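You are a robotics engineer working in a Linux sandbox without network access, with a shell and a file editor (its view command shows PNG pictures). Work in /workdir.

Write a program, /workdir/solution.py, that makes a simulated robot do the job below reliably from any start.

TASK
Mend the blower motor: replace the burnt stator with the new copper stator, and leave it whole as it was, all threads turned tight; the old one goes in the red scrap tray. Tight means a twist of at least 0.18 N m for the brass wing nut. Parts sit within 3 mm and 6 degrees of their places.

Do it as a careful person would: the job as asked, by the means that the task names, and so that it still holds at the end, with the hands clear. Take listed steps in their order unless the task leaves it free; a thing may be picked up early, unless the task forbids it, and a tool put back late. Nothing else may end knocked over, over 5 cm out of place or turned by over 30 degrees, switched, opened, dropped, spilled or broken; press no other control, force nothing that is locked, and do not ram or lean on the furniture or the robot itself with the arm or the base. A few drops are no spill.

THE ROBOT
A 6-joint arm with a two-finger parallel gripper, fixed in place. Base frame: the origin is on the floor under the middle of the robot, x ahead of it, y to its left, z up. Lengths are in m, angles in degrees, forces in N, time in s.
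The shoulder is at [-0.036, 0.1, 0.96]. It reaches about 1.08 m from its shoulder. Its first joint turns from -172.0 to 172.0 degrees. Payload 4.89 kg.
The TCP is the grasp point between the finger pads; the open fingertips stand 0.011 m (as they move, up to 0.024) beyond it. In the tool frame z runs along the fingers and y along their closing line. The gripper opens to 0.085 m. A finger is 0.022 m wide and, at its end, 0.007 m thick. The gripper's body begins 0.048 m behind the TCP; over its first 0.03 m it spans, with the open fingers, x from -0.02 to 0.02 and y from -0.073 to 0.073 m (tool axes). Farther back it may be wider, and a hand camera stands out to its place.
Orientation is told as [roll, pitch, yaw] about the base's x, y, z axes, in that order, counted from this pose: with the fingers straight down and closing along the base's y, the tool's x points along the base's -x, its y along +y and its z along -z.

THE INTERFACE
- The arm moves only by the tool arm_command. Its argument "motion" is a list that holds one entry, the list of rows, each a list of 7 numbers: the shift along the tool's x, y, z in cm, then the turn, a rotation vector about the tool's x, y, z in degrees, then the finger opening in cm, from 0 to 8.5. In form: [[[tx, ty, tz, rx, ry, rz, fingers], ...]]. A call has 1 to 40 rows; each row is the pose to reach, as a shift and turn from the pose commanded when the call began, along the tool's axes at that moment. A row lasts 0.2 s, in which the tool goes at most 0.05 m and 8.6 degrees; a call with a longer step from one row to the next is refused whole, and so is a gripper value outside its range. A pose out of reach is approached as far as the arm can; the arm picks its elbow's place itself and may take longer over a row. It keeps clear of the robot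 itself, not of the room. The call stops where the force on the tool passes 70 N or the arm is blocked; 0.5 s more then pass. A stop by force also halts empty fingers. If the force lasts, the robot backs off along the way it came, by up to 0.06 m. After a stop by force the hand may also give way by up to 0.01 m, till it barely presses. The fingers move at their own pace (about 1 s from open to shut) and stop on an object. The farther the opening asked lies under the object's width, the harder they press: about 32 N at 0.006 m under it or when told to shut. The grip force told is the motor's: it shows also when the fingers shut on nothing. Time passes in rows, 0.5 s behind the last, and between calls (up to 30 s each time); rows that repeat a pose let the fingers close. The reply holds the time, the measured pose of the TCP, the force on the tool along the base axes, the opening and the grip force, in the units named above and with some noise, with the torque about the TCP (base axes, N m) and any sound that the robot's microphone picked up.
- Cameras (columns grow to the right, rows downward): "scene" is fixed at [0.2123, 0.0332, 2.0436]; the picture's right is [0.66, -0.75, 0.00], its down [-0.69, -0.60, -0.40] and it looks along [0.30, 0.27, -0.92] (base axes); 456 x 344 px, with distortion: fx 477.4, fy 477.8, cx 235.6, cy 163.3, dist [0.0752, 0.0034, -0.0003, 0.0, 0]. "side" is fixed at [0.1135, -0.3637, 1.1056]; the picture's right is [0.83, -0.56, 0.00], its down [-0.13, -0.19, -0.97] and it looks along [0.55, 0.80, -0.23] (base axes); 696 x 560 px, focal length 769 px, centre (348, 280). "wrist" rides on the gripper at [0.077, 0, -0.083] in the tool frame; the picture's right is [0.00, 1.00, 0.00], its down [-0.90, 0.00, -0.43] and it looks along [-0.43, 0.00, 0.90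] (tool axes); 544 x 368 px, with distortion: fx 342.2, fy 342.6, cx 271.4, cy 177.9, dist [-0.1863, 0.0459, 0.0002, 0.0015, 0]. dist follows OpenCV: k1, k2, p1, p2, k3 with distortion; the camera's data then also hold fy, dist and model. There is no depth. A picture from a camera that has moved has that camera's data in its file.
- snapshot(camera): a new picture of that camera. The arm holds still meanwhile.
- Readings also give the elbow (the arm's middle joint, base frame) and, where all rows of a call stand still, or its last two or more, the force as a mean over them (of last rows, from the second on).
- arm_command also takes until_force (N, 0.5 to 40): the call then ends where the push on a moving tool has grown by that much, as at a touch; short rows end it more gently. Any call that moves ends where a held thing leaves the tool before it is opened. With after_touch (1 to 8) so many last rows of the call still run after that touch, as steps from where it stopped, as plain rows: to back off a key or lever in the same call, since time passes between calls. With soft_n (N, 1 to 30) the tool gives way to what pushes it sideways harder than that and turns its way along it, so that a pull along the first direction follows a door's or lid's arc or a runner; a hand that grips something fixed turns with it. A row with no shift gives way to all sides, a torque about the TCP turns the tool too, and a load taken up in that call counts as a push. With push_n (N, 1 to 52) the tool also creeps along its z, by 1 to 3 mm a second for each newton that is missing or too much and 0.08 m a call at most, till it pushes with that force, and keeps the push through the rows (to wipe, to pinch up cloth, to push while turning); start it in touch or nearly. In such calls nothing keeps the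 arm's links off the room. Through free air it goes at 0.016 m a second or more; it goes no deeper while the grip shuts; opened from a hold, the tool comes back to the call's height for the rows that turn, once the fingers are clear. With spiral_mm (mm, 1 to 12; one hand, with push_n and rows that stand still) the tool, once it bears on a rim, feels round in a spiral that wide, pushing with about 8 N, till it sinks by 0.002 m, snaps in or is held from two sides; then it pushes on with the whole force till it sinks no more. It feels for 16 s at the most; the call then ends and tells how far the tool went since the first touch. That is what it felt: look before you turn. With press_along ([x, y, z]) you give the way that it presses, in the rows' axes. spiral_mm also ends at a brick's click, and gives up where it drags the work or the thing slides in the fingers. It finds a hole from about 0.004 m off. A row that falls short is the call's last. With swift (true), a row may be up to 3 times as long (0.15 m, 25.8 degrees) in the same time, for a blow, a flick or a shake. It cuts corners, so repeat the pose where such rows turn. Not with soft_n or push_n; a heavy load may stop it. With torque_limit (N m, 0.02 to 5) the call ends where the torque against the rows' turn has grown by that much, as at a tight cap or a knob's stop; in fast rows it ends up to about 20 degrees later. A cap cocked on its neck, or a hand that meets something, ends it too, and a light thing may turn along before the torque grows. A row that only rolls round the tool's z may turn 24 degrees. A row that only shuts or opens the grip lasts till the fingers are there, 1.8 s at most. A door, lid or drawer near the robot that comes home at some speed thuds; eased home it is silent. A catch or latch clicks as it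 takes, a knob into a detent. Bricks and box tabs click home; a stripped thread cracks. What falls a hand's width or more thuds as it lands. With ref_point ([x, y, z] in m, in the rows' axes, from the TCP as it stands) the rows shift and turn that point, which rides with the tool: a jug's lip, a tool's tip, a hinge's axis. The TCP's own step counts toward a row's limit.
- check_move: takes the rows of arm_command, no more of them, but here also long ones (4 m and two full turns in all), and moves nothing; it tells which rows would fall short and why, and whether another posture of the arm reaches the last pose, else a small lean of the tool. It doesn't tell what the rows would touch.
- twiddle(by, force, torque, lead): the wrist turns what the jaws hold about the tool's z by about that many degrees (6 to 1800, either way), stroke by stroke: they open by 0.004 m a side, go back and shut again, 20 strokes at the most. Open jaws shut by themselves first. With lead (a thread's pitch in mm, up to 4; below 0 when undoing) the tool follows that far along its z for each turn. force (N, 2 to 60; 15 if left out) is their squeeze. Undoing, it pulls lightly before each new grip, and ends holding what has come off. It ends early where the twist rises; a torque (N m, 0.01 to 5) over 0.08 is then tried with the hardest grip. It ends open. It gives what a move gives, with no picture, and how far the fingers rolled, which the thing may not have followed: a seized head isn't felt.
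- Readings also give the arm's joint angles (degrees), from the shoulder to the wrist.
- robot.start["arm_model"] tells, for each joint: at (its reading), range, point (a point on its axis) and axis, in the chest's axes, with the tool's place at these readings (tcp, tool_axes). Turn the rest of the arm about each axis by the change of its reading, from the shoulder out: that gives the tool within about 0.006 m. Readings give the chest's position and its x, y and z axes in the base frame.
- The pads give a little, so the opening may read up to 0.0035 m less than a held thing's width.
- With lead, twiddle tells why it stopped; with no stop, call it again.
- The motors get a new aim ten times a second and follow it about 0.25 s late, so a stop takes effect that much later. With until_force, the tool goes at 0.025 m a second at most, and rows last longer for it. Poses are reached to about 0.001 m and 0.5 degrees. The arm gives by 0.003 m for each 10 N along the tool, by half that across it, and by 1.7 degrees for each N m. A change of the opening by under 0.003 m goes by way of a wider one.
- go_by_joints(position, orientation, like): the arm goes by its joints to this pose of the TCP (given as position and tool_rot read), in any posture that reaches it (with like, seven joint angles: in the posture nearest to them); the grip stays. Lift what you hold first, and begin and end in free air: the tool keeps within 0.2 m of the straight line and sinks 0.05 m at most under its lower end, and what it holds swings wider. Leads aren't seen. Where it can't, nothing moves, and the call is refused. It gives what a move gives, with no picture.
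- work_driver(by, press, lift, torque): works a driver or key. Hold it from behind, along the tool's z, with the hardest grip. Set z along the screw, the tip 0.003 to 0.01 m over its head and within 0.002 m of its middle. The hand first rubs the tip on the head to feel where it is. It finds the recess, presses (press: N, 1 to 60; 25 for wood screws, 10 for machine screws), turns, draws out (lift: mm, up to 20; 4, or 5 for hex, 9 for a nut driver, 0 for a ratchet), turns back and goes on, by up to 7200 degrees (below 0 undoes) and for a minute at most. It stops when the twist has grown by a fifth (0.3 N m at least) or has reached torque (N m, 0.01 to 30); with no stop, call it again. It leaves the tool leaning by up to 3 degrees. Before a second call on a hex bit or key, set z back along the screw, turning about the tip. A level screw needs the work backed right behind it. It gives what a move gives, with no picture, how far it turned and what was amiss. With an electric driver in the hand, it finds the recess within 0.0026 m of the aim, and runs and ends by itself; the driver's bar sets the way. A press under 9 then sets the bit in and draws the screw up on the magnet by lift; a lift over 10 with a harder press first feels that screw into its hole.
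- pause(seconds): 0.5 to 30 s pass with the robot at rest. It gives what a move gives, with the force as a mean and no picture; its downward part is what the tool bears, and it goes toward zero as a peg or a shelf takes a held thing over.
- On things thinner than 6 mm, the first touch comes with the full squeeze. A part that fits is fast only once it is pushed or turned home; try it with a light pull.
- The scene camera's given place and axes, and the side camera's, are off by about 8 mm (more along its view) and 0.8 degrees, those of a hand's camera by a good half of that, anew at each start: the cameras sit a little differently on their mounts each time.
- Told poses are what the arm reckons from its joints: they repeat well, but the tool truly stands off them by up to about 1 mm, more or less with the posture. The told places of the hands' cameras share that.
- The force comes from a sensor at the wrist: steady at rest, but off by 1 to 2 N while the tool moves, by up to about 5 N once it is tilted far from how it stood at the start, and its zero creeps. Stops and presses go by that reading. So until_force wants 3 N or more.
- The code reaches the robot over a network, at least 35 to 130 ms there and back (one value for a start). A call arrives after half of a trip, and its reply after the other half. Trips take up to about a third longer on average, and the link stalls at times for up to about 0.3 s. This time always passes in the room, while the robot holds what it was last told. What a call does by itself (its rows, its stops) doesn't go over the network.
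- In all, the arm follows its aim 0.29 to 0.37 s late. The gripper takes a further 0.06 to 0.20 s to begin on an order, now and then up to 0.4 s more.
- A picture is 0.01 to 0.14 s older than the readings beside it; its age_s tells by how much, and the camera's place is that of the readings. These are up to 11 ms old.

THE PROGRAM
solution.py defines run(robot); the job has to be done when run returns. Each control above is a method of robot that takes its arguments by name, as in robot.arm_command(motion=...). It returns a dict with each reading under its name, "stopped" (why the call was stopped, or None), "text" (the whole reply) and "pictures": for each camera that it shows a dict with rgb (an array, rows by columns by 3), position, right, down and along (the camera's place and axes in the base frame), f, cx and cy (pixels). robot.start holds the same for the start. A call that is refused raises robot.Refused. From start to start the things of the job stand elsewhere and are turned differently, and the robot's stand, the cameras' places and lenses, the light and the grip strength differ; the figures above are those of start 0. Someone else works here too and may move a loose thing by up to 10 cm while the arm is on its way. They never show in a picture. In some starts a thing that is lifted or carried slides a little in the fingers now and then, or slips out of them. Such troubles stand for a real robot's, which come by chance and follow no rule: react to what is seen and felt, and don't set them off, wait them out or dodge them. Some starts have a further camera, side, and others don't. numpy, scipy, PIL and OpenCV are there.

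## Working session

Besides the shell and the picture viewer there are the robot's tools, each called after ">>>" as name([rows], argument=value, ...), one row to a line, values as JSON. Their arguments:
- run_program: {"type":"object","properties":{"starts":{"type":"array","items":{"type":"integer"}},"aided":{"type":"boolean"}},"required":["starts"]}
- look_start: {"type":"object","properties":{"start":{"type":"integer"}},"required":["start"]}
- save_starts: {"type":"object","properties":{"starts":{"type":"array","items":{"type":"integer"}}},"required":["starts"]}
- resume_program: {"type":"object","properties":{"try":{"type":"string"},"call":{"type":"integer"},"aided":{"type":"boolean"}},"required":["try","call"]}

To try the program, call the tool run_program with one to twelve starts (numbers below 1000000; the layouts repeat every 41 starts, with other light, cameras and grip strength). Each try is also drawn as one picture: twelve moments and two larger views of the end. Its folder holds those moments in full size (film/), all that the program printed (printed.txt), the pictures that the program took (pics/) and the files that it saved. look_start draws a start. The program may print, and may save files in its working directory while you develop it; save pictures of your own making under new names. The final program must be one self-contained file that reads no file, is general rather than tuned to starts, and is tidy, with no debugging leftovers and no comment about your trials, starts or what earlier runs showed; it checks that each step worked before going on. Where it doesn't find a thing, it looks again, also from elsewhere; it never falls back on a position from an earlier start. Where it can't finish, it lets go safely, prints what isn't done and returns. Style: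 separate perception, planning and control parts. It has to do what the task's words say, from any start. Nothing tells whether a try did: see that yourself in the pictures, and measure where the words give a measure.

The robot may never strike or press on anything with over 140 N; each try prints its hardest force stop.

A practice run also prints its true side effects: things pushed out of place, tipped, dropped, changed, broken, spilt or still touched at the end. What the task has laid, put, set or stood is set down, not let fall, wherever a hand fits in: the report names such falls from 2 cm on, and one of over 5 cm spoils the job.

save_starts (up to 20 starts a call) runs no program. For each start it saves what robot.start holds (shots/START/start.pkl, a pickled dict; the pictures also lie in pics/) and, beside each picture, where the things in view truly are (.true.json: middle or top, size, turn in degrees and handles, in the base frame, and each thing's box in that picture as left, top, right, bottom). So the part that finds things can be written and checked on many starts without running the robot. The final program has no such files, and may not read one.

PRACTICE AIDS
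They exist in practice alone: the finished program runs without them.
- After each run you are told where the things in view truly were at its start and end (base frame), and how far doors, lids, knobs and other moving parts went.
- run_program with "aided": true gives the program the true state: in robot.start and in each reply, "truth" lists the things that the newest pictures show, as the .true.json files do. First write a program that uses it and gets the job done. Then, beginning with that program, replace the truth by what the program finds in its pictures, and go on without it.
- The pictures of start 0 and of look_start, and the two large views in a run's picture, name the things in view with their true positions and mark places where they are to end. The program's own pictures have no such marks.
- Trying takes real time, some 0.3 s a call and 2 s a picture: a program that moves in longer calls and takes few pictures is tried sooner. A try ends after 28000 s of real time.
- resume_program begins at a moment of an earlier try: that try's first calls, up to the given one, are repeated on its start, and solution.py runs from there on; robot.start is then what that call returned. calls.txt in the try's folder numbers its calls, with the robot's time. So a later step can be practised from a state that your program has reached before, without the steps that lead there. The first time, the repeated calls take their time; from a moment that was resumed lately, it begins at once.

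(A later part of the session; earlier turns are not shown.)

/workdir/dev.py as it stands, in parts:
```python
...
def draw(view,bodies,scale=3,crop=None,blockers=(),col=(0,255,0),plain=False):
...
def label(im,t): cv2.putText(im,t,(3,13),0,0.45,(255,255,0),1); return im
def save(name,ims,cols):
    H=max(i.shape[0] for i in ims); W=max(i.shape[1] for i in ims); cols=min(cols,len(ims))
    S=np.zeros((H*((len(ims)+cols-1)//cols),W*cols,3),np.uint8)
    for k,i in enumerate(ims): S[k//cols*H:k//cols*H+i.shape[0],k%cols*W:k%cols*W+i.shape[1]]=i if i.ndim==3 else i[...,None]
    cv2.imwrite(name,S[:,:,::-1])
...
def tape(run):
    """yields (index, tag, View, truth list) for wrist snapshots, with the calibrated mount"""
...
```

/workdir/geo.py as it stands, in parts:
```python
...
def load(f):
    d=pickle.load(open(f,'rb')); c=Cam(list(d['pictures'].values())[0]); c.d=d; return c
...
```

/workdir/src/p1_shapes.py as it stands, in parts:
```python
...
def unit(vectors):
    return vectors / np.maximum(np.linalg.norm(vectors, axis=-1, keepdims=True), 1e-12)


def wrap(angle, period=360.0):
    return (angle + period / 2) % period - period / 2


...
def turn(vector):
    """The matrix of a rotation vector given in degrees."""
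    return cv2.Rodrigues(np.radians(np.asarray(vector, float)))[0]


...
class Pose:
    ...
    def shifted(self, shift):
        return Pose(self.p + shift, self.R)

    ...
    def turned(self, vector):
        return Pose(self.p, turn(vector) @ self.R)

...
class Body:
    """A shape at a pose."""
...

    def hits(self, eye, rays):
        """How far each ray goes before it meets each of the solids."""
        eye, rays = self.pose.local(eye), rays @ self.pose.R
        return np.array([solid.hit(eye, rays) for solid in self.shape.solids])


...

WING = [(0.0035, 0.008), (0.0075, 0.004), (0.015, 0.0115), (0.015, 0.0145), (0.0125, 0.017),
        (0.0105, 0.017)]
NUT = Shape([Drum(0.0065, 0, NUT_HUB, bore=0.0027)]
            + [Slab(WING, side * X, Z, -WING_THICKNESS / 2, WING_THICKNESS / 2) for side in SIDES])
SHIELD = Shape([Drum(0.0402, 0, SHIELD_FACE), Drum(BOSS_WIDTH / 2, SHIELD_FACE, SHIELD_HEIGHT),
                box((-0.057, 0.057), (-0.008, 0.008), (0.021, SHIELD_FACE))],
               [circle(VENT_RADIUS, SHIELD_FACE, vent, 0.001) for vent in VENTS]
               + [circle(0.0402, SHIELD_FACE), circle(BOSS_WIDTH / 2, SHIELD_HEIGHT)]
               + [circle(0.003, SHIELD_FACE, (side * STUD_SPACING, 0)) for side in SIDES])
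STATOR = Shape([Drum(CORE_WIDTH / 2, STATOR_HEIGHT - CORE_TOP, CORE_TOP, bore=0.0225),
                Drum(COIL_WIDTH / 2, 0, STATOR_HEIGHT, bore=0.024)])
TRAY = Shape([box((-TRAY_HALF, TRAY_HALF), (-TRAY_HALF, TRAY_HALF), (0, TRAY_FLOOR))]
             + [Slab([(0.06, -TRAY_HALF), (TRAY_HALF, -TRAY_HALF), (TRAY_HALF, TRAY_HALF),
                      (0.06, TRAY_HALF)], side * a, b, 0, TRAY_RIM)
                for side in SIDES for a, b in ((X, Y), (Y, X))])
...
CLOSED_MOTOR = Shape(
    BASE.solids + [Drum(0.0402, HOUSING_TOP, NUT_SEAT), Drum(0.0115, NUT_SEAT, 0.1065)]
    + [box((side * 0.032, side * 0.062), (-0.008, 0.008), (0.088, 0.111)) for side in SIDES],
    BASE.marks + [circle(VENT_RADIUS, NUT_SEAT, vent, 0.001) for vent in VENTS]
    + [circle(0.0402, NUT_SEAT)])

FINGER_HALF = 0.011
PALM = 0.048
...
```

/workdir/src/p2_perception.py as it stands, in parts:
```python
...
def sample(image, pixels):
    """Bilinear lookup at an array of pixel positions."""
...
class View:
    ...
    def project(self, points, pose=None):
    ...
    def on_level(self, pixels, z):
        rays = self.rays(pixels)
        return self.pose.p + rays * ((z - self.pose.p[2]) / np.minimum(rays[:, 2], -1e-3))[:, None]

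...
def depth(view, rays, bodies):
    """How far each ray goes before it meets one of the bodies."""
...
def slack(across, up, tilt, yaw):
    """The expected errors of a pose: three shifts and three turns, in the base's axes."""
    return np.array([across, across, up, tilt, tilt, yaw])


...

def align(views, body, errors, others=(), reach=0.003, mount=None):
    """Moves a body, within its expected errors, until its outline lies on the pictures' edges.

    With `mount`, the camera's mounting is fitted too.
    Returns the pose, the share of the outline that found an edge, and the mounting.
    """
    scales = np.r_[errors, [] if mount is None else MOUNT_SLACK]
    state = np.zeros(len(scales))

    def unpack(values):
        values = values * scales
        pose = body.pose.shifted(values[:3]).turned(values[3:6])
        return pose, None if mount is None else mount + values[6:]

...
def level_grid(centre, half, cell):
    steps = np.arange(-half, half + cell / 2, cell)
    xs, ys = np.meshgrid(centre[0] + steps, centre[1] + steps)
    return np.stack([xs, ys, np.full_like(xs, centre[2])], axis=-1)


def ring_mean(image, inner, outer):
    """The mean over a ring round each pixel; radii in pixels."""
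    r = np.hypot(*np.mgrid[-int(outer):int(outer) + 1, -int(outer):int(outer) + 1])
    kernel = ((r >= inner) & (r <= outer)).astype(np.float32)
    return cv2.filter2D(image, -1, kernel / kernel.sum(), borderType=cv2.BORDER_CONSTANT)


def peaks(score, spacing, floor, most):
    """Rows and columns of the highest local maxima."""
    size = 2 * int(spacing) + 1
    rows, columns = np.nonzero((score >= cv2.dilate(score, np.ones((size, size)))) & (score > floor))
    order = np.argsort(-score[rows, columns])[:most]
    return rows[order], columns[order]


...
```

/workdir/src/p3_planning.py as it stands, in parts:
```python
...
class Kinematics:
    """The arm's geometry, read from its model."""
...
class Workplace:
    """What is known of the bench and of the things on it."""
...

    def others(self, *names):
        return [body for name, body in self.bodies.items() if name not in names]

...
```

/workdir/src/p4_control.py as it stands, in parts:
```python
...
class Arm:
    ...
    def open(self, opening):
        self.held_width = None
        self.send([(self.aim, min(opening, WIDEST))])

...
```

View /workdir/v/a.png

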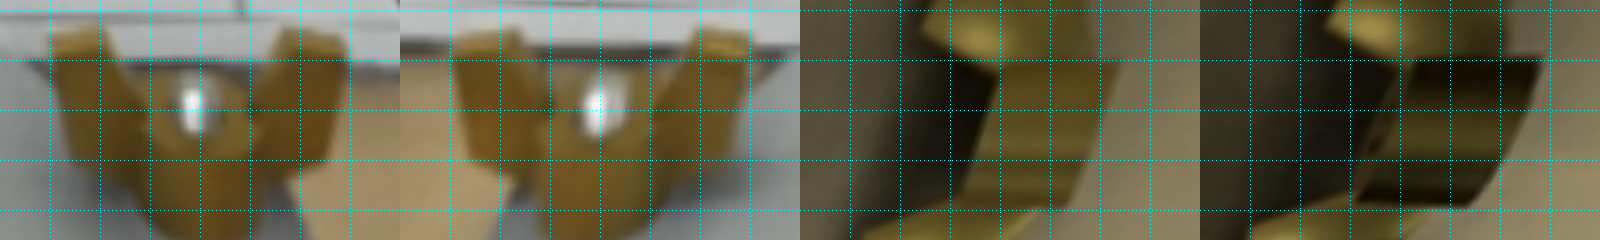

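```bash
cd /workdir && python3 - <<'E'
s=open('src/p1_shapes.py').read()
a=s.index("WING = ["); b=s.index("NUT = Shape")
s=s[:a]+"WING = [(0.005, 0.001), (0.0128, 0.0048), (0.015, 0.015), (0.0105, 0.017), (0.005, 0.008)]\n"+s[b:]
s=s.replace('''FINGER_HALF = 0.011''','''
@dataclass(frozen=True)
class Kind:
    """How a loose thing looks and lies."""
    shape: Shape
    tone: str
    tinted: tuple
    tilts: tuple
    period: float


WING_NUT = Kind(NUT, "brass", (0, 1, 2), (0, 90, 121), 180)
END_SHIELD = Kind(SHIELD, "steel", (0, 1, 2), (0, 25, 55, 90, 165), 180)
NEW_STATOR = Kind(STATOR, "copper", (1,), (0, 20, 45, 70, 90), 0)
OLD_STATOR = Kind(STATOR, "burnt", (0, 1), (0, 20, 45, 70, 90), 0)
SCRAP_TRAY = Kind(TRAY, "red", (0, 1, 2, 3, 4), (0,), 90)

FINGER_HALF = 0.011''')
open('src/p1_shapes.py','w').write(s)
s=open('src/p2_perception.py').read()
s=s.replace("others=(), reach=0.003, mount=None):","others=(), reach=0.003, mount=None, axes=np.eye(3)):")
s=s.replace("body.pose.shifted(values[:3]).turned(values[3:6])","Body(body.shape, body.pose).moved(axes @ values[:3], axes @ values[3:6])")
s=s.replace("Body(body.shape, body.pose).moved(","body.moved(")
s=s.replace("(three shifts and three turns, in the base's axes)","")
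s=s.replace("three shifts and three turns, in the base's axes.","three shifts and three turns.")
s+='''

class Patch:
    """The part of a picture round a point, sampled coarsely, for comparing with a model."""

    def __init__(self, view, kind, point, others, margin):
        self.view, self.kind = view, kind
        scale = view.scale(point) * 1.15
        self.step = max(1.0, kind.shape.radius * scale / 20)
        self.border = math.ceil(margin * scale / self.step)
        half = math.ceil(kind.shape.radius * scale / self.step) + self.border
        offsets = np.arange(-half, half + 1) * self.step
        self.centre = view.project(point)
        pixels = self.centre + np.stack(np.meshgrid(offsets, offsets), axis=-1)
        self.rays = view.rays(pixels).reshape(*pixels.shape[:2], 3)
        front = depth(view, self.rays.reshape(-1, 3), others).reshape(pixels.shape[:2])
        self.seen = sample(view.open, pixels) * (front > np.linalg.norm(point - view.pose.p) - 0.004)
        self.tone = sample(getattr(view.tones, kind.tone), pixels) * self.seen

    def match(self, pose):
        """The pose, slid level to where its colour overlaps best, and that overlap (0 to 1)."""
        size = len(self.rays) - 2 * self.border
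        inner = self.rays[self.border:self.border + size, self.border:self.border + size]
        body = Body(self.kind.shape, pose)
        hits = body.hits(self.view.pose.p, inner.reshape(-1, 3))
        shown = np.isin(hits.argmin(axis=0), self.kind.tinted) & np.isfinite(hits.min(axis=0))
        model = np.float32(shown).reshape(size, size)
        whole = cv2.dilate(np.float32(np.isfinite(hits.min(axis=0))).reshape(size, size),
                           np.ones((9, 9)))
        shared, area, around = (cv2.matchTemplate(np.float32(image), mask, cv2.TM_CCORR) for image, mask
                                in ((self.tone, model), (self.seen, model), (self.tone, whole)))
        overlap = shared / (np.maximum(area, 0.5 * model.sum()) + around - shared + 1)
        row, column = np.unravel_index(overlap.argmax(), overlap.shape)
        pixel = self.view.project(body.middle) + (np.array([column, row]) - self.border) * self.step
        shift = self.view.on_level(pixel, body.middle[2])[0] - body.middle
        return pose.shifted(shift), float(overlap.max())


@dataclass
class Sighting:
    pose: Pose
    overlap: float
    edges: float

    @property
    def score(self):
        return self.overlap + 0.5 * self.edges


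def resting(shape, foot, tilt, yaw, spin=0.0):
    """The pose of a shape with its middle over a point and its lowest corner level with it."""
    R = turn(yaw * Z) @ turn(tilt * X) @ turn(spin * Z)
    middle = R @ shape.middle
    return Pose(foot - (middle[0], middle[1], (shape.corners @ R[2]).min()), R)


def judge(view, kind, pose, others, errors, reach=0.002):
    """Fits a pose to the picture's edges and tells how well it agrees."""
    pose, edges, _ = align([view], Body(kind.shape, pose), errors, others, reach)
    return Sighting(pose, Patch(view, kind, pose @ kind.shape.middle, others, 0).match(pose)[1], edges)


def colour_hints(view, kind, bench, most=3):
    """Pixels where a patch of the kind's colour lies over the bench."""
    level = bench.motor.p + kind.shape.middle[2] * Z
    cell = kind.shape.radius / 6
    grid = level_grid(np.r_[view.on_level(view.centre, level[2])[0, :2], level[2]], 0.42, cell)
    pixels = view.project(grid)
    tone = sample(getattr(view.tones, kind.tone) * view.open, pixels) * bench.covers(grid)
    rays = unit(grid[tone > 0.1] - view.pose.p)
    tone[tone > 0.1] *= np.isinf(depth(view, rays, bench.lookalikes(kind)))
    return pixels[peaks(ring_mean(tone, 0, 5), 5, 0.05, most)]


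def find(view, kind, bench, others):
    """All sightings of a kind of thing in a picture, the best first."""
    sightings = []
    for pixel in colour_hints(view, kind, bench):
        guesses = []
        for level in bench.supports(view, pixel, kind):
            foot = view.on_level(pixel, level + kind.shape.middle[2])[0] * (1, 1, 0) + level * Z
            patch = Patch(view, kind, foot + kind.shape.middle[2] * Z, others, 0.6 * kind.shape.radius)
            for tilt in kind.tilts:
                span = 360 if tilt else kind.period or 1
                matches = [patch.match(resting(kind.shape, foot, tilt, yaw))
                           for yaw in np.arange(0, span, 15)]
                guesses.append((*max(matches, key=lambda match: match[1]), tilt))
        for pose, overlap, tilt in sorted(guesses, key=lambda guess: -guess[1] - 0.1 * (not guess[2]))[:3]:
            if overlap > 0.25:
                radius = kind.shape.radius
                errors = slack(0.002, 0.002 if tilt else 0.0003, 6 if tilt else 0, 8 if kind.period else 0)
                sightings.append(judge(view, kind, pose, others, errors, min(0.12 * radius, 0.005)))
    return sorted(sightings, key=lambda seen: -seen.score - 0.08 * (seen.pose.tilt < 1))
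'''
open('src/p2_perception.py','w').write(s)
s=open('src/p1_shapes.py').read()
s=s.replace('''    def hits(self, eye, rays):''','''    def moved(self, shift, vector):
        """Its pose after a shift and a turn about its middle."""
        pose = self.pose.turned(vector)
        return pose.shifted(self.middle + shift - pose @ self.shape.middle)

    def hits(self, eye, rays):''')
open('src/p1_shapes.py','w').write(s)
s=open('src/p3_planning.py').read()
s=s.replace('''    def others(self, *names):''','''    def covers(self, points):
        """Whether points lie over the bench in front of the leaflet."""
        local = self.motor.local(points)
        return (abs(local[..., 0]) < 0.42) & (local[..., 1] > -0.2) & (local[..., 1] < 0.17)

    def lookalikes(self, kind):
        return []

    def supports(self, view, pixel, kind):
        """The heights at which a thing seen at a pixel may rest."""
        return [self.motor.p[2]]

    def others(self, *names):''')
open('src/p3_planning.py','w').write(s)
E
cat > t9.py <<'E'
exec(open('dev.py').read())
K=Kinematics(pickle.load(open('shots/0/start.pkl','rb')))
ims=[]; E={}
for run in sorted(glob.glob('runs/018_*')):
    M,off,S=tape(run); W=Workplace(K,M); others=[Body(CLOSED_MOTOR,M)]; W.lookalikes=lambda k: others; n=0
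    for i,tag,vf,tr in S:
        ts=[t for t in tr if 'nut' in t['name'] and t['centre'][2]<0.75]
        if tag in('far','near','pre') and ts and (ts[0]['tilt']>10 or i%3==0):
            v=vf(); t=ts[0]; t0=time.time(); F=find(v,WING_NUT,W,others); dt=time.time()-t0
            if not F: print(run,i,tag,'none',t['tilt']); continue
            f=F[0]; e=(f.pose@NUT.middle-t['centre']-off)*1000; dy=wrap(f.pose.yaw-t['yaw'],180)
            bad=np.linalg.norm(e[:2])>2 or abs(f.pose.tilt-t['tilt'])>8 or abs(dy)>6
            if bad or t['tilt']>10:
                print(run[9:],i,tag,t['tilt'],'->%.0f'%f.pose.tilt,e.round(1),'%.1f ov %.2f ed %.2f'%(dy,f.overlap,f.edges),'BAD'*int(bad))
                ims.append(label(draw(v,[Body(NUT,f.pose)],2,50,others),f'{run[14:]} {i}'))
            else: E.setdefault(tag,[]).append([*e[:2],dy,f.overlap,f.edges,dt,max([g.overlap for g in F if np.linalg.norm(g.pose.p-f.pose.p)>0.03]+[0])])
for k,e in E.items(): e=np.array(e); print(k,len(e),'mean',e.mean(0).round(2),'sd',e.std(0).round(2),'min',e.min(0)[3:5].round(2),'false',e[:,6].max())
save('v/a.png',ims[:27],9)
E
python3 t9.py
```

```text
start20 172 far 121 ->120 [-0.   0.2 -0.3] -0.7 ov 0.86 ed 0.60 
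start20 174 near 121 ->120 [-0.5 -0.1 -0.1] 0.7 ov 0.87 ed 0.64 
start20 176 near 121 ->121 [-0.  -0.   0.2] -0.2 ov 0.82 ed 0.63 
start20 178 near 121 ->122 [-0.7  0.1 -0.2] -0.1 ov 0.89 ed 0.72 
start20 181 pre 121 ->122 [-0.3  0.1 -0.2] -1.7 ov 0.85 ed 0.70 
start20 191 far 90 ->88 [0.8 1.  0.2] 2.1 ov 0.83 ed 0.63 
start20 193 near 90 ->89 [0.6 0.1 0.3] -0.4 ov 0.85 ed 0.60 
start20 195 near 90 ->91 [0.  0.4 0.5] 1.6 ov 0.64 ed 0.58 
start20 197 near 90 ->87 [0.3 0.4 0.2] 1.4 ov 0.72 ed 0.71 
start20 200 pre 90 ->90 [0.6 0.3 0. ] 4.6 ov 0.87 ed 0.60 
start20 210 far 90 ->89 [0.3 0.5 0.5] 1.6 ov 0.82 ed 0.63 
start20 212 near 90 ->88 [-0.2  0.3  0.4] -0.5 ov 0.84 ed 0.62 
start20 214 near 90 ->90 [-0.5  0.5  0.3] -0.3 ov 0.68 ed 0.64 
start20 216 near 90 ->88 [-0.6  0.1  0.3] 0.1 ov 0.65 ed 0.65 
start3 204 far 121 ->122 [-0.6 -0.  -0.2] -0.3 ov 0.85 ed 0.57 
start3 206 near 121 ->121 [-0.4  0.2 -0.4] -0.5 ov 0.90 ed 0.54 
start3 208 near 121 ->122 [-0.3 -0.2  0.1] -0.3 ov 0.86 ed 0.64 
start3 210 near 121 ->119 [-0.5  0.3 -0.5] 0.1 ov 0.85 ed 0.57 
start3 213 pre 121 ->121 [-0.3 -0.  -0.1] 0.4 ov 0.84 ed 0.64 
near 75 mean [0.06 0.01 0.23 0.71 0.67 0.25 0.  ] sd [0.42 0.38 1.09 0.16 0.07 0.11 0.04] min [0.37 0.48] false 0.33298081159591675
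far 21 mean [ 0.11 -0.01 -0.82  0.8   0.67  0.37  0.1 ] sd [0.33 0.36 1.63 0.04 0.05 0.08 0.15] min [0.73 0.55] false 0.3849445879459381
pre 21 mean [ 0.04 -0.03 -0.04  0.86  0.69  0.27  0.02] sd [0.33 0.39 0.37 0.04 0.05 0.12 0.09] min [0.72 0.62] false 0.4294254183769226
```

View /workdir/v/a.png

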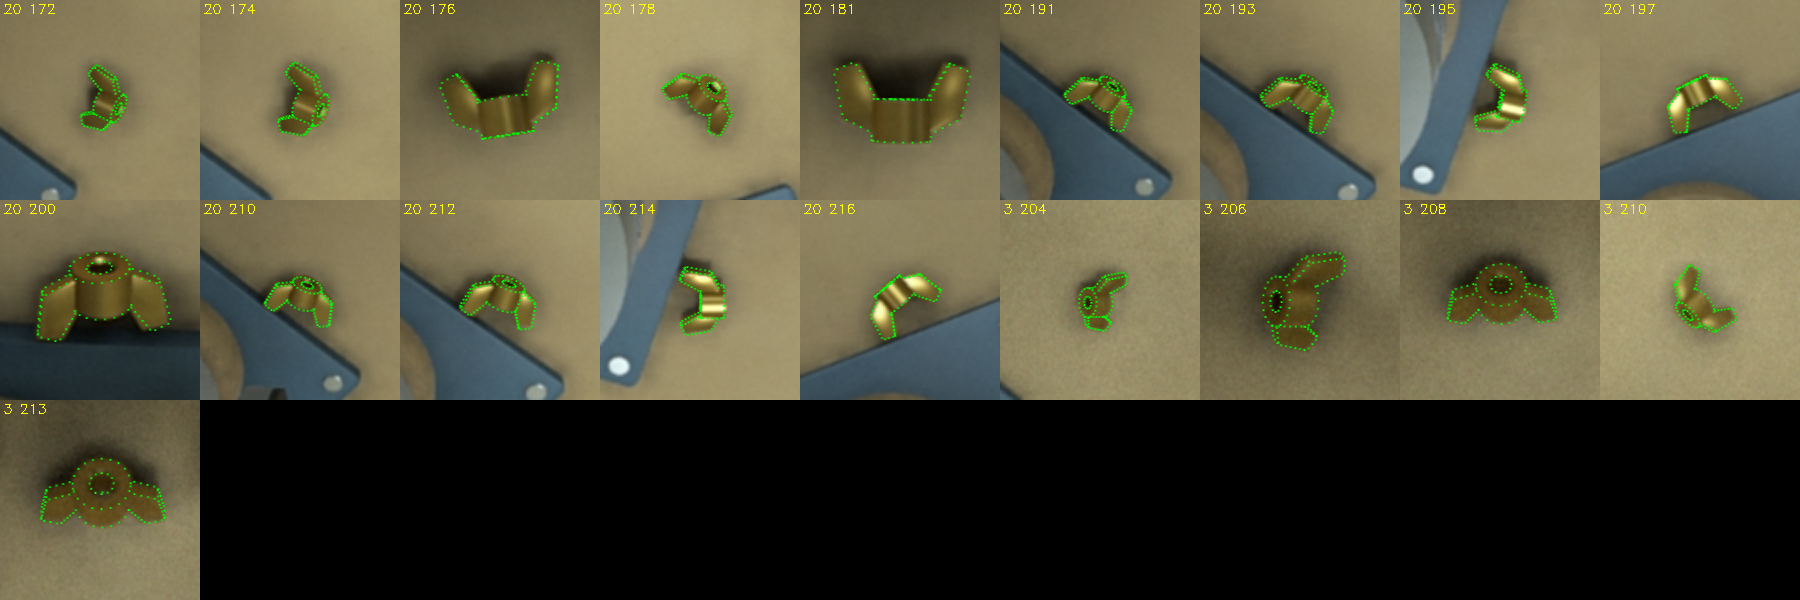

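```bash
cd /workdir && ls && wc -l src/* && cat build.sh && cat src/p0* src/p1_shapes.py 2>/dev/null
```

```text
__pycache__
build.sh
cal0.py
cal1.py
dbg.py
dev.py
ex1.py
ex10.py
ex11.py
ex2.py
ex3.py
ex4.py
ex5.py
ex6.py
ex7.py
ex8.py
ex9.py
exA.py
exB.py
exS.py
geo.py
lib0.py
pics
pk.py
reach.py
runs
sheet.py
shots
solution.py
src
st0.py
start0
t1.py
t2.py
t3.py
t4.py
t5.py
t6.py
t7.py
t8.py
t9.py
tab.py
v
  331 src/p1_shapes.py
  404 src/p2_perception.py
  220 src/p3_planning.py
  161 src/p4_control.py
 1116 total
#!/bin/sh
cd /workdir; cat src/p[0-9]_*.py "$@" > solution.py; python3 -m py_compile solution.py && wc -l solution.py
"""Mends the blower motor: nuts and end shield off, stators swapped, shield on, nuts tight.

The file has five parts: shapes, perception, planning, control and the job.
Lengths are in metres, angles in degrees, forces in newtons.
"""
import itertools
import math
from dataclasses import dataclass
from functools import lru_cache

import cv2
import numpy as np
from scipy.optimize import least_squares
from scipy.spatial.transform import Rotation

# ======================================================================================
# Shapes: poses, solids, and the dimensions of the motor's parts and of the hand
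# ======================================================================================

X, Y, Z = np.eye(3)


def unit(vectors):
    return vectors / np.maximum(np.linalg.norm(vectors, axis=-1, keepdims=True), 1e-12)


def wrap(angle, period=360.0):
    return (angle + period / 2) % period - period / 2


def heading(vector):
    return math.degrees(math.atan2(vector[1], vector[0]))


def towards(angle):
    return np.array([math.cos(math.radians(angle)), math.sin(math.radians(angle)), 0.0])


def turn(vector):
    """The matrix of a rotation vector given in degrees."""
    return cv2.Rodrigues(np.radians(np.asarray(vector, float)))[0]


def turn_vector(matrix):
    return Rotation.from_matrix(matrix).as_rotvec(degrees=True)


def swing(start, end):
    """The rotation vector of the shortest turn from one direction to another."""
    axis = np.cross(start, end)
    return unit(axis) * math.degrees(math.atan2(np.linalg.norm(axis), start @ end))


class Pose:
    def __init__(self, p=(0, 0, 0), R=np.eye(3)):
        self.p, self.R = np.array(p, float), np.array(R, float)

    @staticmethod
    def standing(p, yaw):
        return Pose(p, turn(yaw * Z))

    def __matmul__(self, other):
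        if isinstance(other, Pose):
            return Pose(self @ other.p, self.R @ other.R)
        return np.asarray(other) @ self.R.T + self.p

    def local(self, points):
        return (points - self.p) @ self.R

    def shifted(self, shift):
        return Pose(self.p + shift, self.R)

    def raised(self, height):
        return self.shifted(height * Z)

    def turned(self, vector):
        return Pose(self.p, turn(vector) @ self.R)

    @property
    def inverse(self):
        return Pose(-self.p @ self.R, self.R.T)

    @property
    def axis(self):
        return self.R[:, 2]

    @property
    def tilt(self):
        return math.degrees(math.acos(np.clip(self.R[2, 2], -1, 1)))

    @property
    def yaw(self):
        return heading(self.R[:, 0])


def circle(radius, z, centre=(0, 0), step=0.002):
    """Points on a level circle, with their tangents."""
    angles = np.linspace(0, 2 * np.pi, int(np.clip(2 * np.pi * radius / step, 12, 72)), False)
    cos, sin, zero = np.cos(angles), np.sin(angles), 0 * angles
    return np.c_[centre[0] + radius * cos, centre[1] + radius * sin, zero + z, -sin, cos, zero]


def segment(start, end, step=0.0015):
    """Points along a line, with their tangents."""
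    count = int(np.clip(np.linalg.norm(end - start) / step, 2, 16))
    points = start + np.outer((np.arange(count) + 0.5) / count, end - start)
    return np.c_[points, np.tile(unit(end - start), (count, 1))]


class Drum:
    """An upright cylinder, hollow if it has a bore."""

    def __init__(self, radius, low, high, bore=0.0, centre=(0, 0)):
        self.radius, self.low, self.high, self.bore = radius, low, high, bore
        self.centre = np.array(centre, float)
        rims = [circle(r, z, centre) for r in (radius, bore) if r for z in (low, high)]
        self.edges = np.vstack(rims)
        self.corners = np.vstack(rims[:2])[:, :3]

    def distance(self, points):
        r = np.hypot(points[..., 0] - self.centre[0], points[..., 1] - self.centre[1])
        side = np.maximum(r - self.radius, self.bore - r) if self.bore else r - self.radius
        return np.maximum(side, np.maximum(self.low - points[..., 2], points[..., 2] - self.high))

    def hit(self, eye, rays):
        """How far each ray goes before it meets the solid."""
        offset = eye[:2] - self.centre
        a = rays[:, 0] ** 2 + rays[:, 1] ** 2 + 1e-12
        b = rays[:, :2] @ offset / a

        def within(radius):
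            square = b * b - (offset @ offset - radius ** 2) / a
            half = np.where(square > 0, np.sqrt(abs(square)), -1.0)
            return -b - half, -b + half

        low, high = ((z - eye[2]) / (rays[:, 2] + 1e-12) for z in (self.low, self.high))
        enter, leave = within(self.radius)
        enter = np.maximum(enter, np.minimum(low, high))
        leave = np.minimum(leave, np.maximum(low, high))
        if self.bore:
            into, out = within(self.bore)
            enter = np.where((into < enter) & (enter < out), out, enter)
        return np.where((0 < enter) & (enter < leave), enter, np.inf)

    def outline(self, eye):
        offset = eye[:2] - self.centre
        if np.linalg.norm(offset) <= self.radius:
            return self.edges
        spread = math.degrees(math.acos(self.radius / np.linalg.norm(offset)))
        feet = [np.r_[self.centre, 0] + self.radius * towards(heading(offset) + side * spread)
                for side in (-1, 1)]
        return np.vstack([self.edges] + [segment(foot + self.low * Z, foot + self.high * Z)
                                         for foot in feet])


class Slab:
    """A convex polygon in the plane of two axes, extruded along the third."""

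    def __init__(self, polygon, first, second, low, high):
        normal = np.abs(np.cross(first, second))
        base = np.array(polygon) @ np.array([first, second])
        following = np.roll(base, -1, axis=0)
        self.corners = np.vstack([base + low * normal, base + high * normal])
        outward = unit(np.cross(following - base, normal))
        outward *= np.sign(np.sum(outward * (base - base.mean(axis=0)), axis=1))[:, None]
        self.normals = np.vstack([outward, -normal, normal])
        self.offsets = np.r_[np.sum(outward * base, axis=1), -low, high]
        self.edges = np.vstack(
            [segment(a + level * normal, b + level * normal)
             for a, b in zip(base, following) for level in (low, high)]
            + [segment(a + low * normal, a + high * normal) for a in base])

    def distance(self, points):
        return (points @ self.normals.T - self.offsets).max(axis=-1)

    def hit(self, eye, rays):
        slopes = self.normals @ rays.T + 1e-12
        lengths = (self.offsets - self.normals @ eye)[:, None] / slopes
        enter = np.where(slopes < 0, lengths, -np.inf).max(axis=0)
        leave = np.where(slopes > 0, lengths, np.inf).min(axis=0)
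        return np.where((0 < enter) & (enter < leave), enter, np.inf)

    def outline(self, eye):
        return self.edges


def box(xs, ys, zs):
    return Slab([(xs[0], ys[0]), (xs[1], ys[0]), (xs[1], ys[1]), (xs[0], ys[1])], X, Y, *zs)


class Shape:
    """Solids in one frame; if it has marks, these are the lines it is recognised by."""

    def __init__(self, solids, marks=()):
        self.solids, self.marks = list(solids), list(marks)
        self.corners = np.vstack([solid.corners for solid in self.solids])
        self.middle = (self.corners.min(axis=0) + self.corners.max(axis=0)) / 2
        self.radius = np.linalg.norm(self.corners - self.middle, axis=1).max()

    def distance(self, points):
        return np.min([solid.distance(points) for solid in self.solids], axis=0)

    def outline(self, eye):
        return np.vstack(self.marks or [solid.outline(eye) for solid in self.solids])


@dataclass
class Body:
    """A shape at a pose."""
    shape: Shape
    pose: Pose

    @property
    def middle(self):
        return self.pose @ self.shape.middle

    def distance(self, points):
        return self.shape.distance(self.pose.local(points))

    def moved(self, shift, vector):
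        """Its pose after a shift and a turn about its middle."""
        pose = self.pose.turned(vector)
        return pose.shifted(self.middle + shift - pose @ self.shape.middle)

    def hits(self, eye, rays):
        """How far each ray goes before it meets each of the solids."""
        eye, rays = self.pose.local(eye), rays @ self.pose.R
        return np.array([solid.hit(eye, rays) for solid in self.shape.solids])


# The motor's frame has its origin on the bench under the shaft, and x along the two studs.
PLATE_TOP = 0.008
HOUSING_TOP = 0.0595
STATOR_SEAT = 0.043
SHIELD_SEAT = 0.067
NUT_SEAT = 0.094
STUD_TOP = 0.106
SHAFT_TOP = 0.134
STUD_SPACING = 0.047
THREAD_LENGTH = 0.0048
THREAD_PITCH = 0.0008
SIDES = (1, -1)

# The frame of a loose part has its origin in the middle of its underside.
NUT_HUB = 0.009
NUT_HEIGHT = 0.017
WING_SPAN = 0.030
WING_THICKNESS = 0.0032
SHIELD_FACE = 0.027
SHIELD_HEIGHT = 0.039
BOSS_WIDTH = 0.022
VENT_RADIUS = 0.004
VENTS = np.array([0.025 * towards(22.5 + 45 * k) + SHIELD_FACE * Z for k in range(8)])
CORE_TOP = 0.031
CORE_WIDTH = 0.073
COIL_WIDTH = 0.062
STATOR_HEIGHT = 0.038
TRAY_HALF = 0.0625
TRAY_FLOOR = 0.004
TRAY_RIM = 0.028

WING = [(0.005, 0.001), (0.0128, 0.0048), (0.015, 0.015), (0.0105, 0.017), (0.005, 0.008)]
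NUT = Shape([Drum(0.0065, 0, NUT_HUB, bore=0.0027)]
            + [Slab(WING, side * X, Z, -WING_THICKNESS / 2, WING_THICKNESS / 2) for side in SIDES])
SHIELD = Shape([Drum(0.0402, 0, SHIELD_FACE), Drum(BOSS_WIDTH / 2, SHIELD_FACE, SHIELD_HEIGHT),
                box((-0.057, 0.057), (-0.008, 0.008), (0.021, SHIELD_FACE))],
               [circle(VENT_RADIUS, SHIELD_FACE, vent, 0.001) for vent in VENTS]
               + [circle(0.0402, SHIELD_FACE), circle(BOSS_WIDTH / 2, SHIELD_HEIGHT)]
               + [circle(0.003, SHIELD_FACE, (side * STUD_SPACING, 0)) for side in SIDES])
STATOR = Shape([Drum(CORE_WIDTH / 2, STATOR_HEIGHT - CORE_TOP, CORE_TOP, bore=0.0225),
                Drum(COIL_WIDTH / 2, 0, STATOR_HEIGHT, bore=0.024)])
TRAY = Shape([box((-TRAY_HALF, TRAY_HALF), (-TRAY_HALF, TRAY_HALF), (0, TRAY_FLOOR))]
             + [Slab([(0.06, -TRAY_HALF), (TRAY_HALF, -TRAY_HALF), (TRAY_HALF, TRAY_HALF),
                      (0.06, TRAY_HALF)], side * a, b, 0, TRAY_RIM)
                for side in SIDES for a, b in ((X, Y), (Y, X))])
SCREWS = np.array([(0.07 * a, 0.05 * b, 0.0092) for a in SIDES for b in SIDES])
BASE = Shape([box((-0.0795, 0.0795), (-0.0595, 0.0595), (0, PLATE_TOP)),
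              Drum(0.044, PLATE_TOP, 0.028), Drum(0.0402, 0.028, HOUSING_TOP),
              Drum(0.0215, HOUSING_TOP, 0.072), Drum(0.0075, 0.072, 0.083),
              Drum(0.004, 0.072, SHAFT_TOP), box((-0.055, 0.055), (-0.008, 0.008), (0.032, 0.042))]
             + [Drum(0.0025, 0.042, STUD_TOP, centre=(side * STUD_SPACING, 0)) for side in SIDES],
             [circle(0.0042, screw[2], screw, 0.001) for screw in SCREWS])
CLOSED_MOTOR = Shape(
    BASE.solids + [Drum(0.0402, HOUSING_TOP, NUT_SEAT), Drum(0.0115, NUT_SEAT, 0.1065)]
    + [box((side * 0.032, side * 0.062), (-0.008, 0.008), (0.088, 0.111)) for side in SIDES],
    BASE.marks + [circle(VENT_RADIUS, NUT_SEAT, vent, 0.001) for vent in VENTS]
    + [circle(0.0402, NUT_SEAT)])


@dataclass(frozen=True)
class Kind:
    """How a loose thing looks and lies."""
    shape: Shape
    tone: str
    tinted: tuple
    tilts: tuple
    period: float


WING_NUT = Kind(NUT, "brass", (0, 1, 2), (0, 90, 121), 180)
END_SHIELD = Kind(SHIELD, "steel", (0, 1, 2), (0, 25, 55, 90, 165), 180)
NEW_STATOR = Kind(STATOR, "copper", (1,), (0, 20, 45, 70, 90), 0)
OLD_STATOR = Kind(STATOR, "burnt", (0, 1), (0, 20, 45, 70, 90), 0)
SCRAP_TRAY = Kind(TRAY, "red", (0, 1, 2, 3, 4), (0,), 90)

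FINGER_HALF = 0.011
PALM = 0.048
WIDEST = 0.085


def fingertip(opening):
    """How far the fingertips stand beyond the TCP: they swing forward as they close."""
    return math.sqrt(0.0575 ** 2 - (0.037 - (WIDEST - opening) / 2) ** 2) - 0.033


@lru_cache(maxsize=None)
def hand_shape(opening):
    """Fingers, linkage, body and camera, in the tool frame."""
    inner, tip = opening / 2, fingertip(opening)
    pad = [(inner, tip), (inner + 0.007, tip), (inner + 0.008, tip - 0.038), (inner, tip - 0.038)]
    back = [(inner + 0.007, tip - 0.012), (inner + 0.014, tip - 0.018),
            (inner + 0.018, tip - 0.04), (inner + 0.007, tip - 0.04)]
    link = [(inner + 0.002, tip - 0.038), (inner + 0.026, tip - 0.038),
            (0.064 + opening / 9, -0.066), (0.06, -0.095), (0.008, -0.095), (0.008, -0.075)]
    solids = [Slab(polygon, side * Y, Z, -half, half) for side in SIDES
              for polygon, half in ((pad, FINGER_HALF), (back, FINGER_HALF), (link, 0.02))]
    return Shape(solids + [box((-0.02, 0.02), (-0.03, 0.03), (-0.08, -PALM)),
                           Drum(0.042, -0.2, -0.075),
                           box((-0.062, -0.03), (-0.02, 0.02), (-0.115, -0.075)),
                           box((0.04, 0.105), (-0.024, 0.024), (-0.12, -0.09)),
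                           box((0.06, 0.1), (-0.024, 0.024), (-0.1, -0.074))])
```

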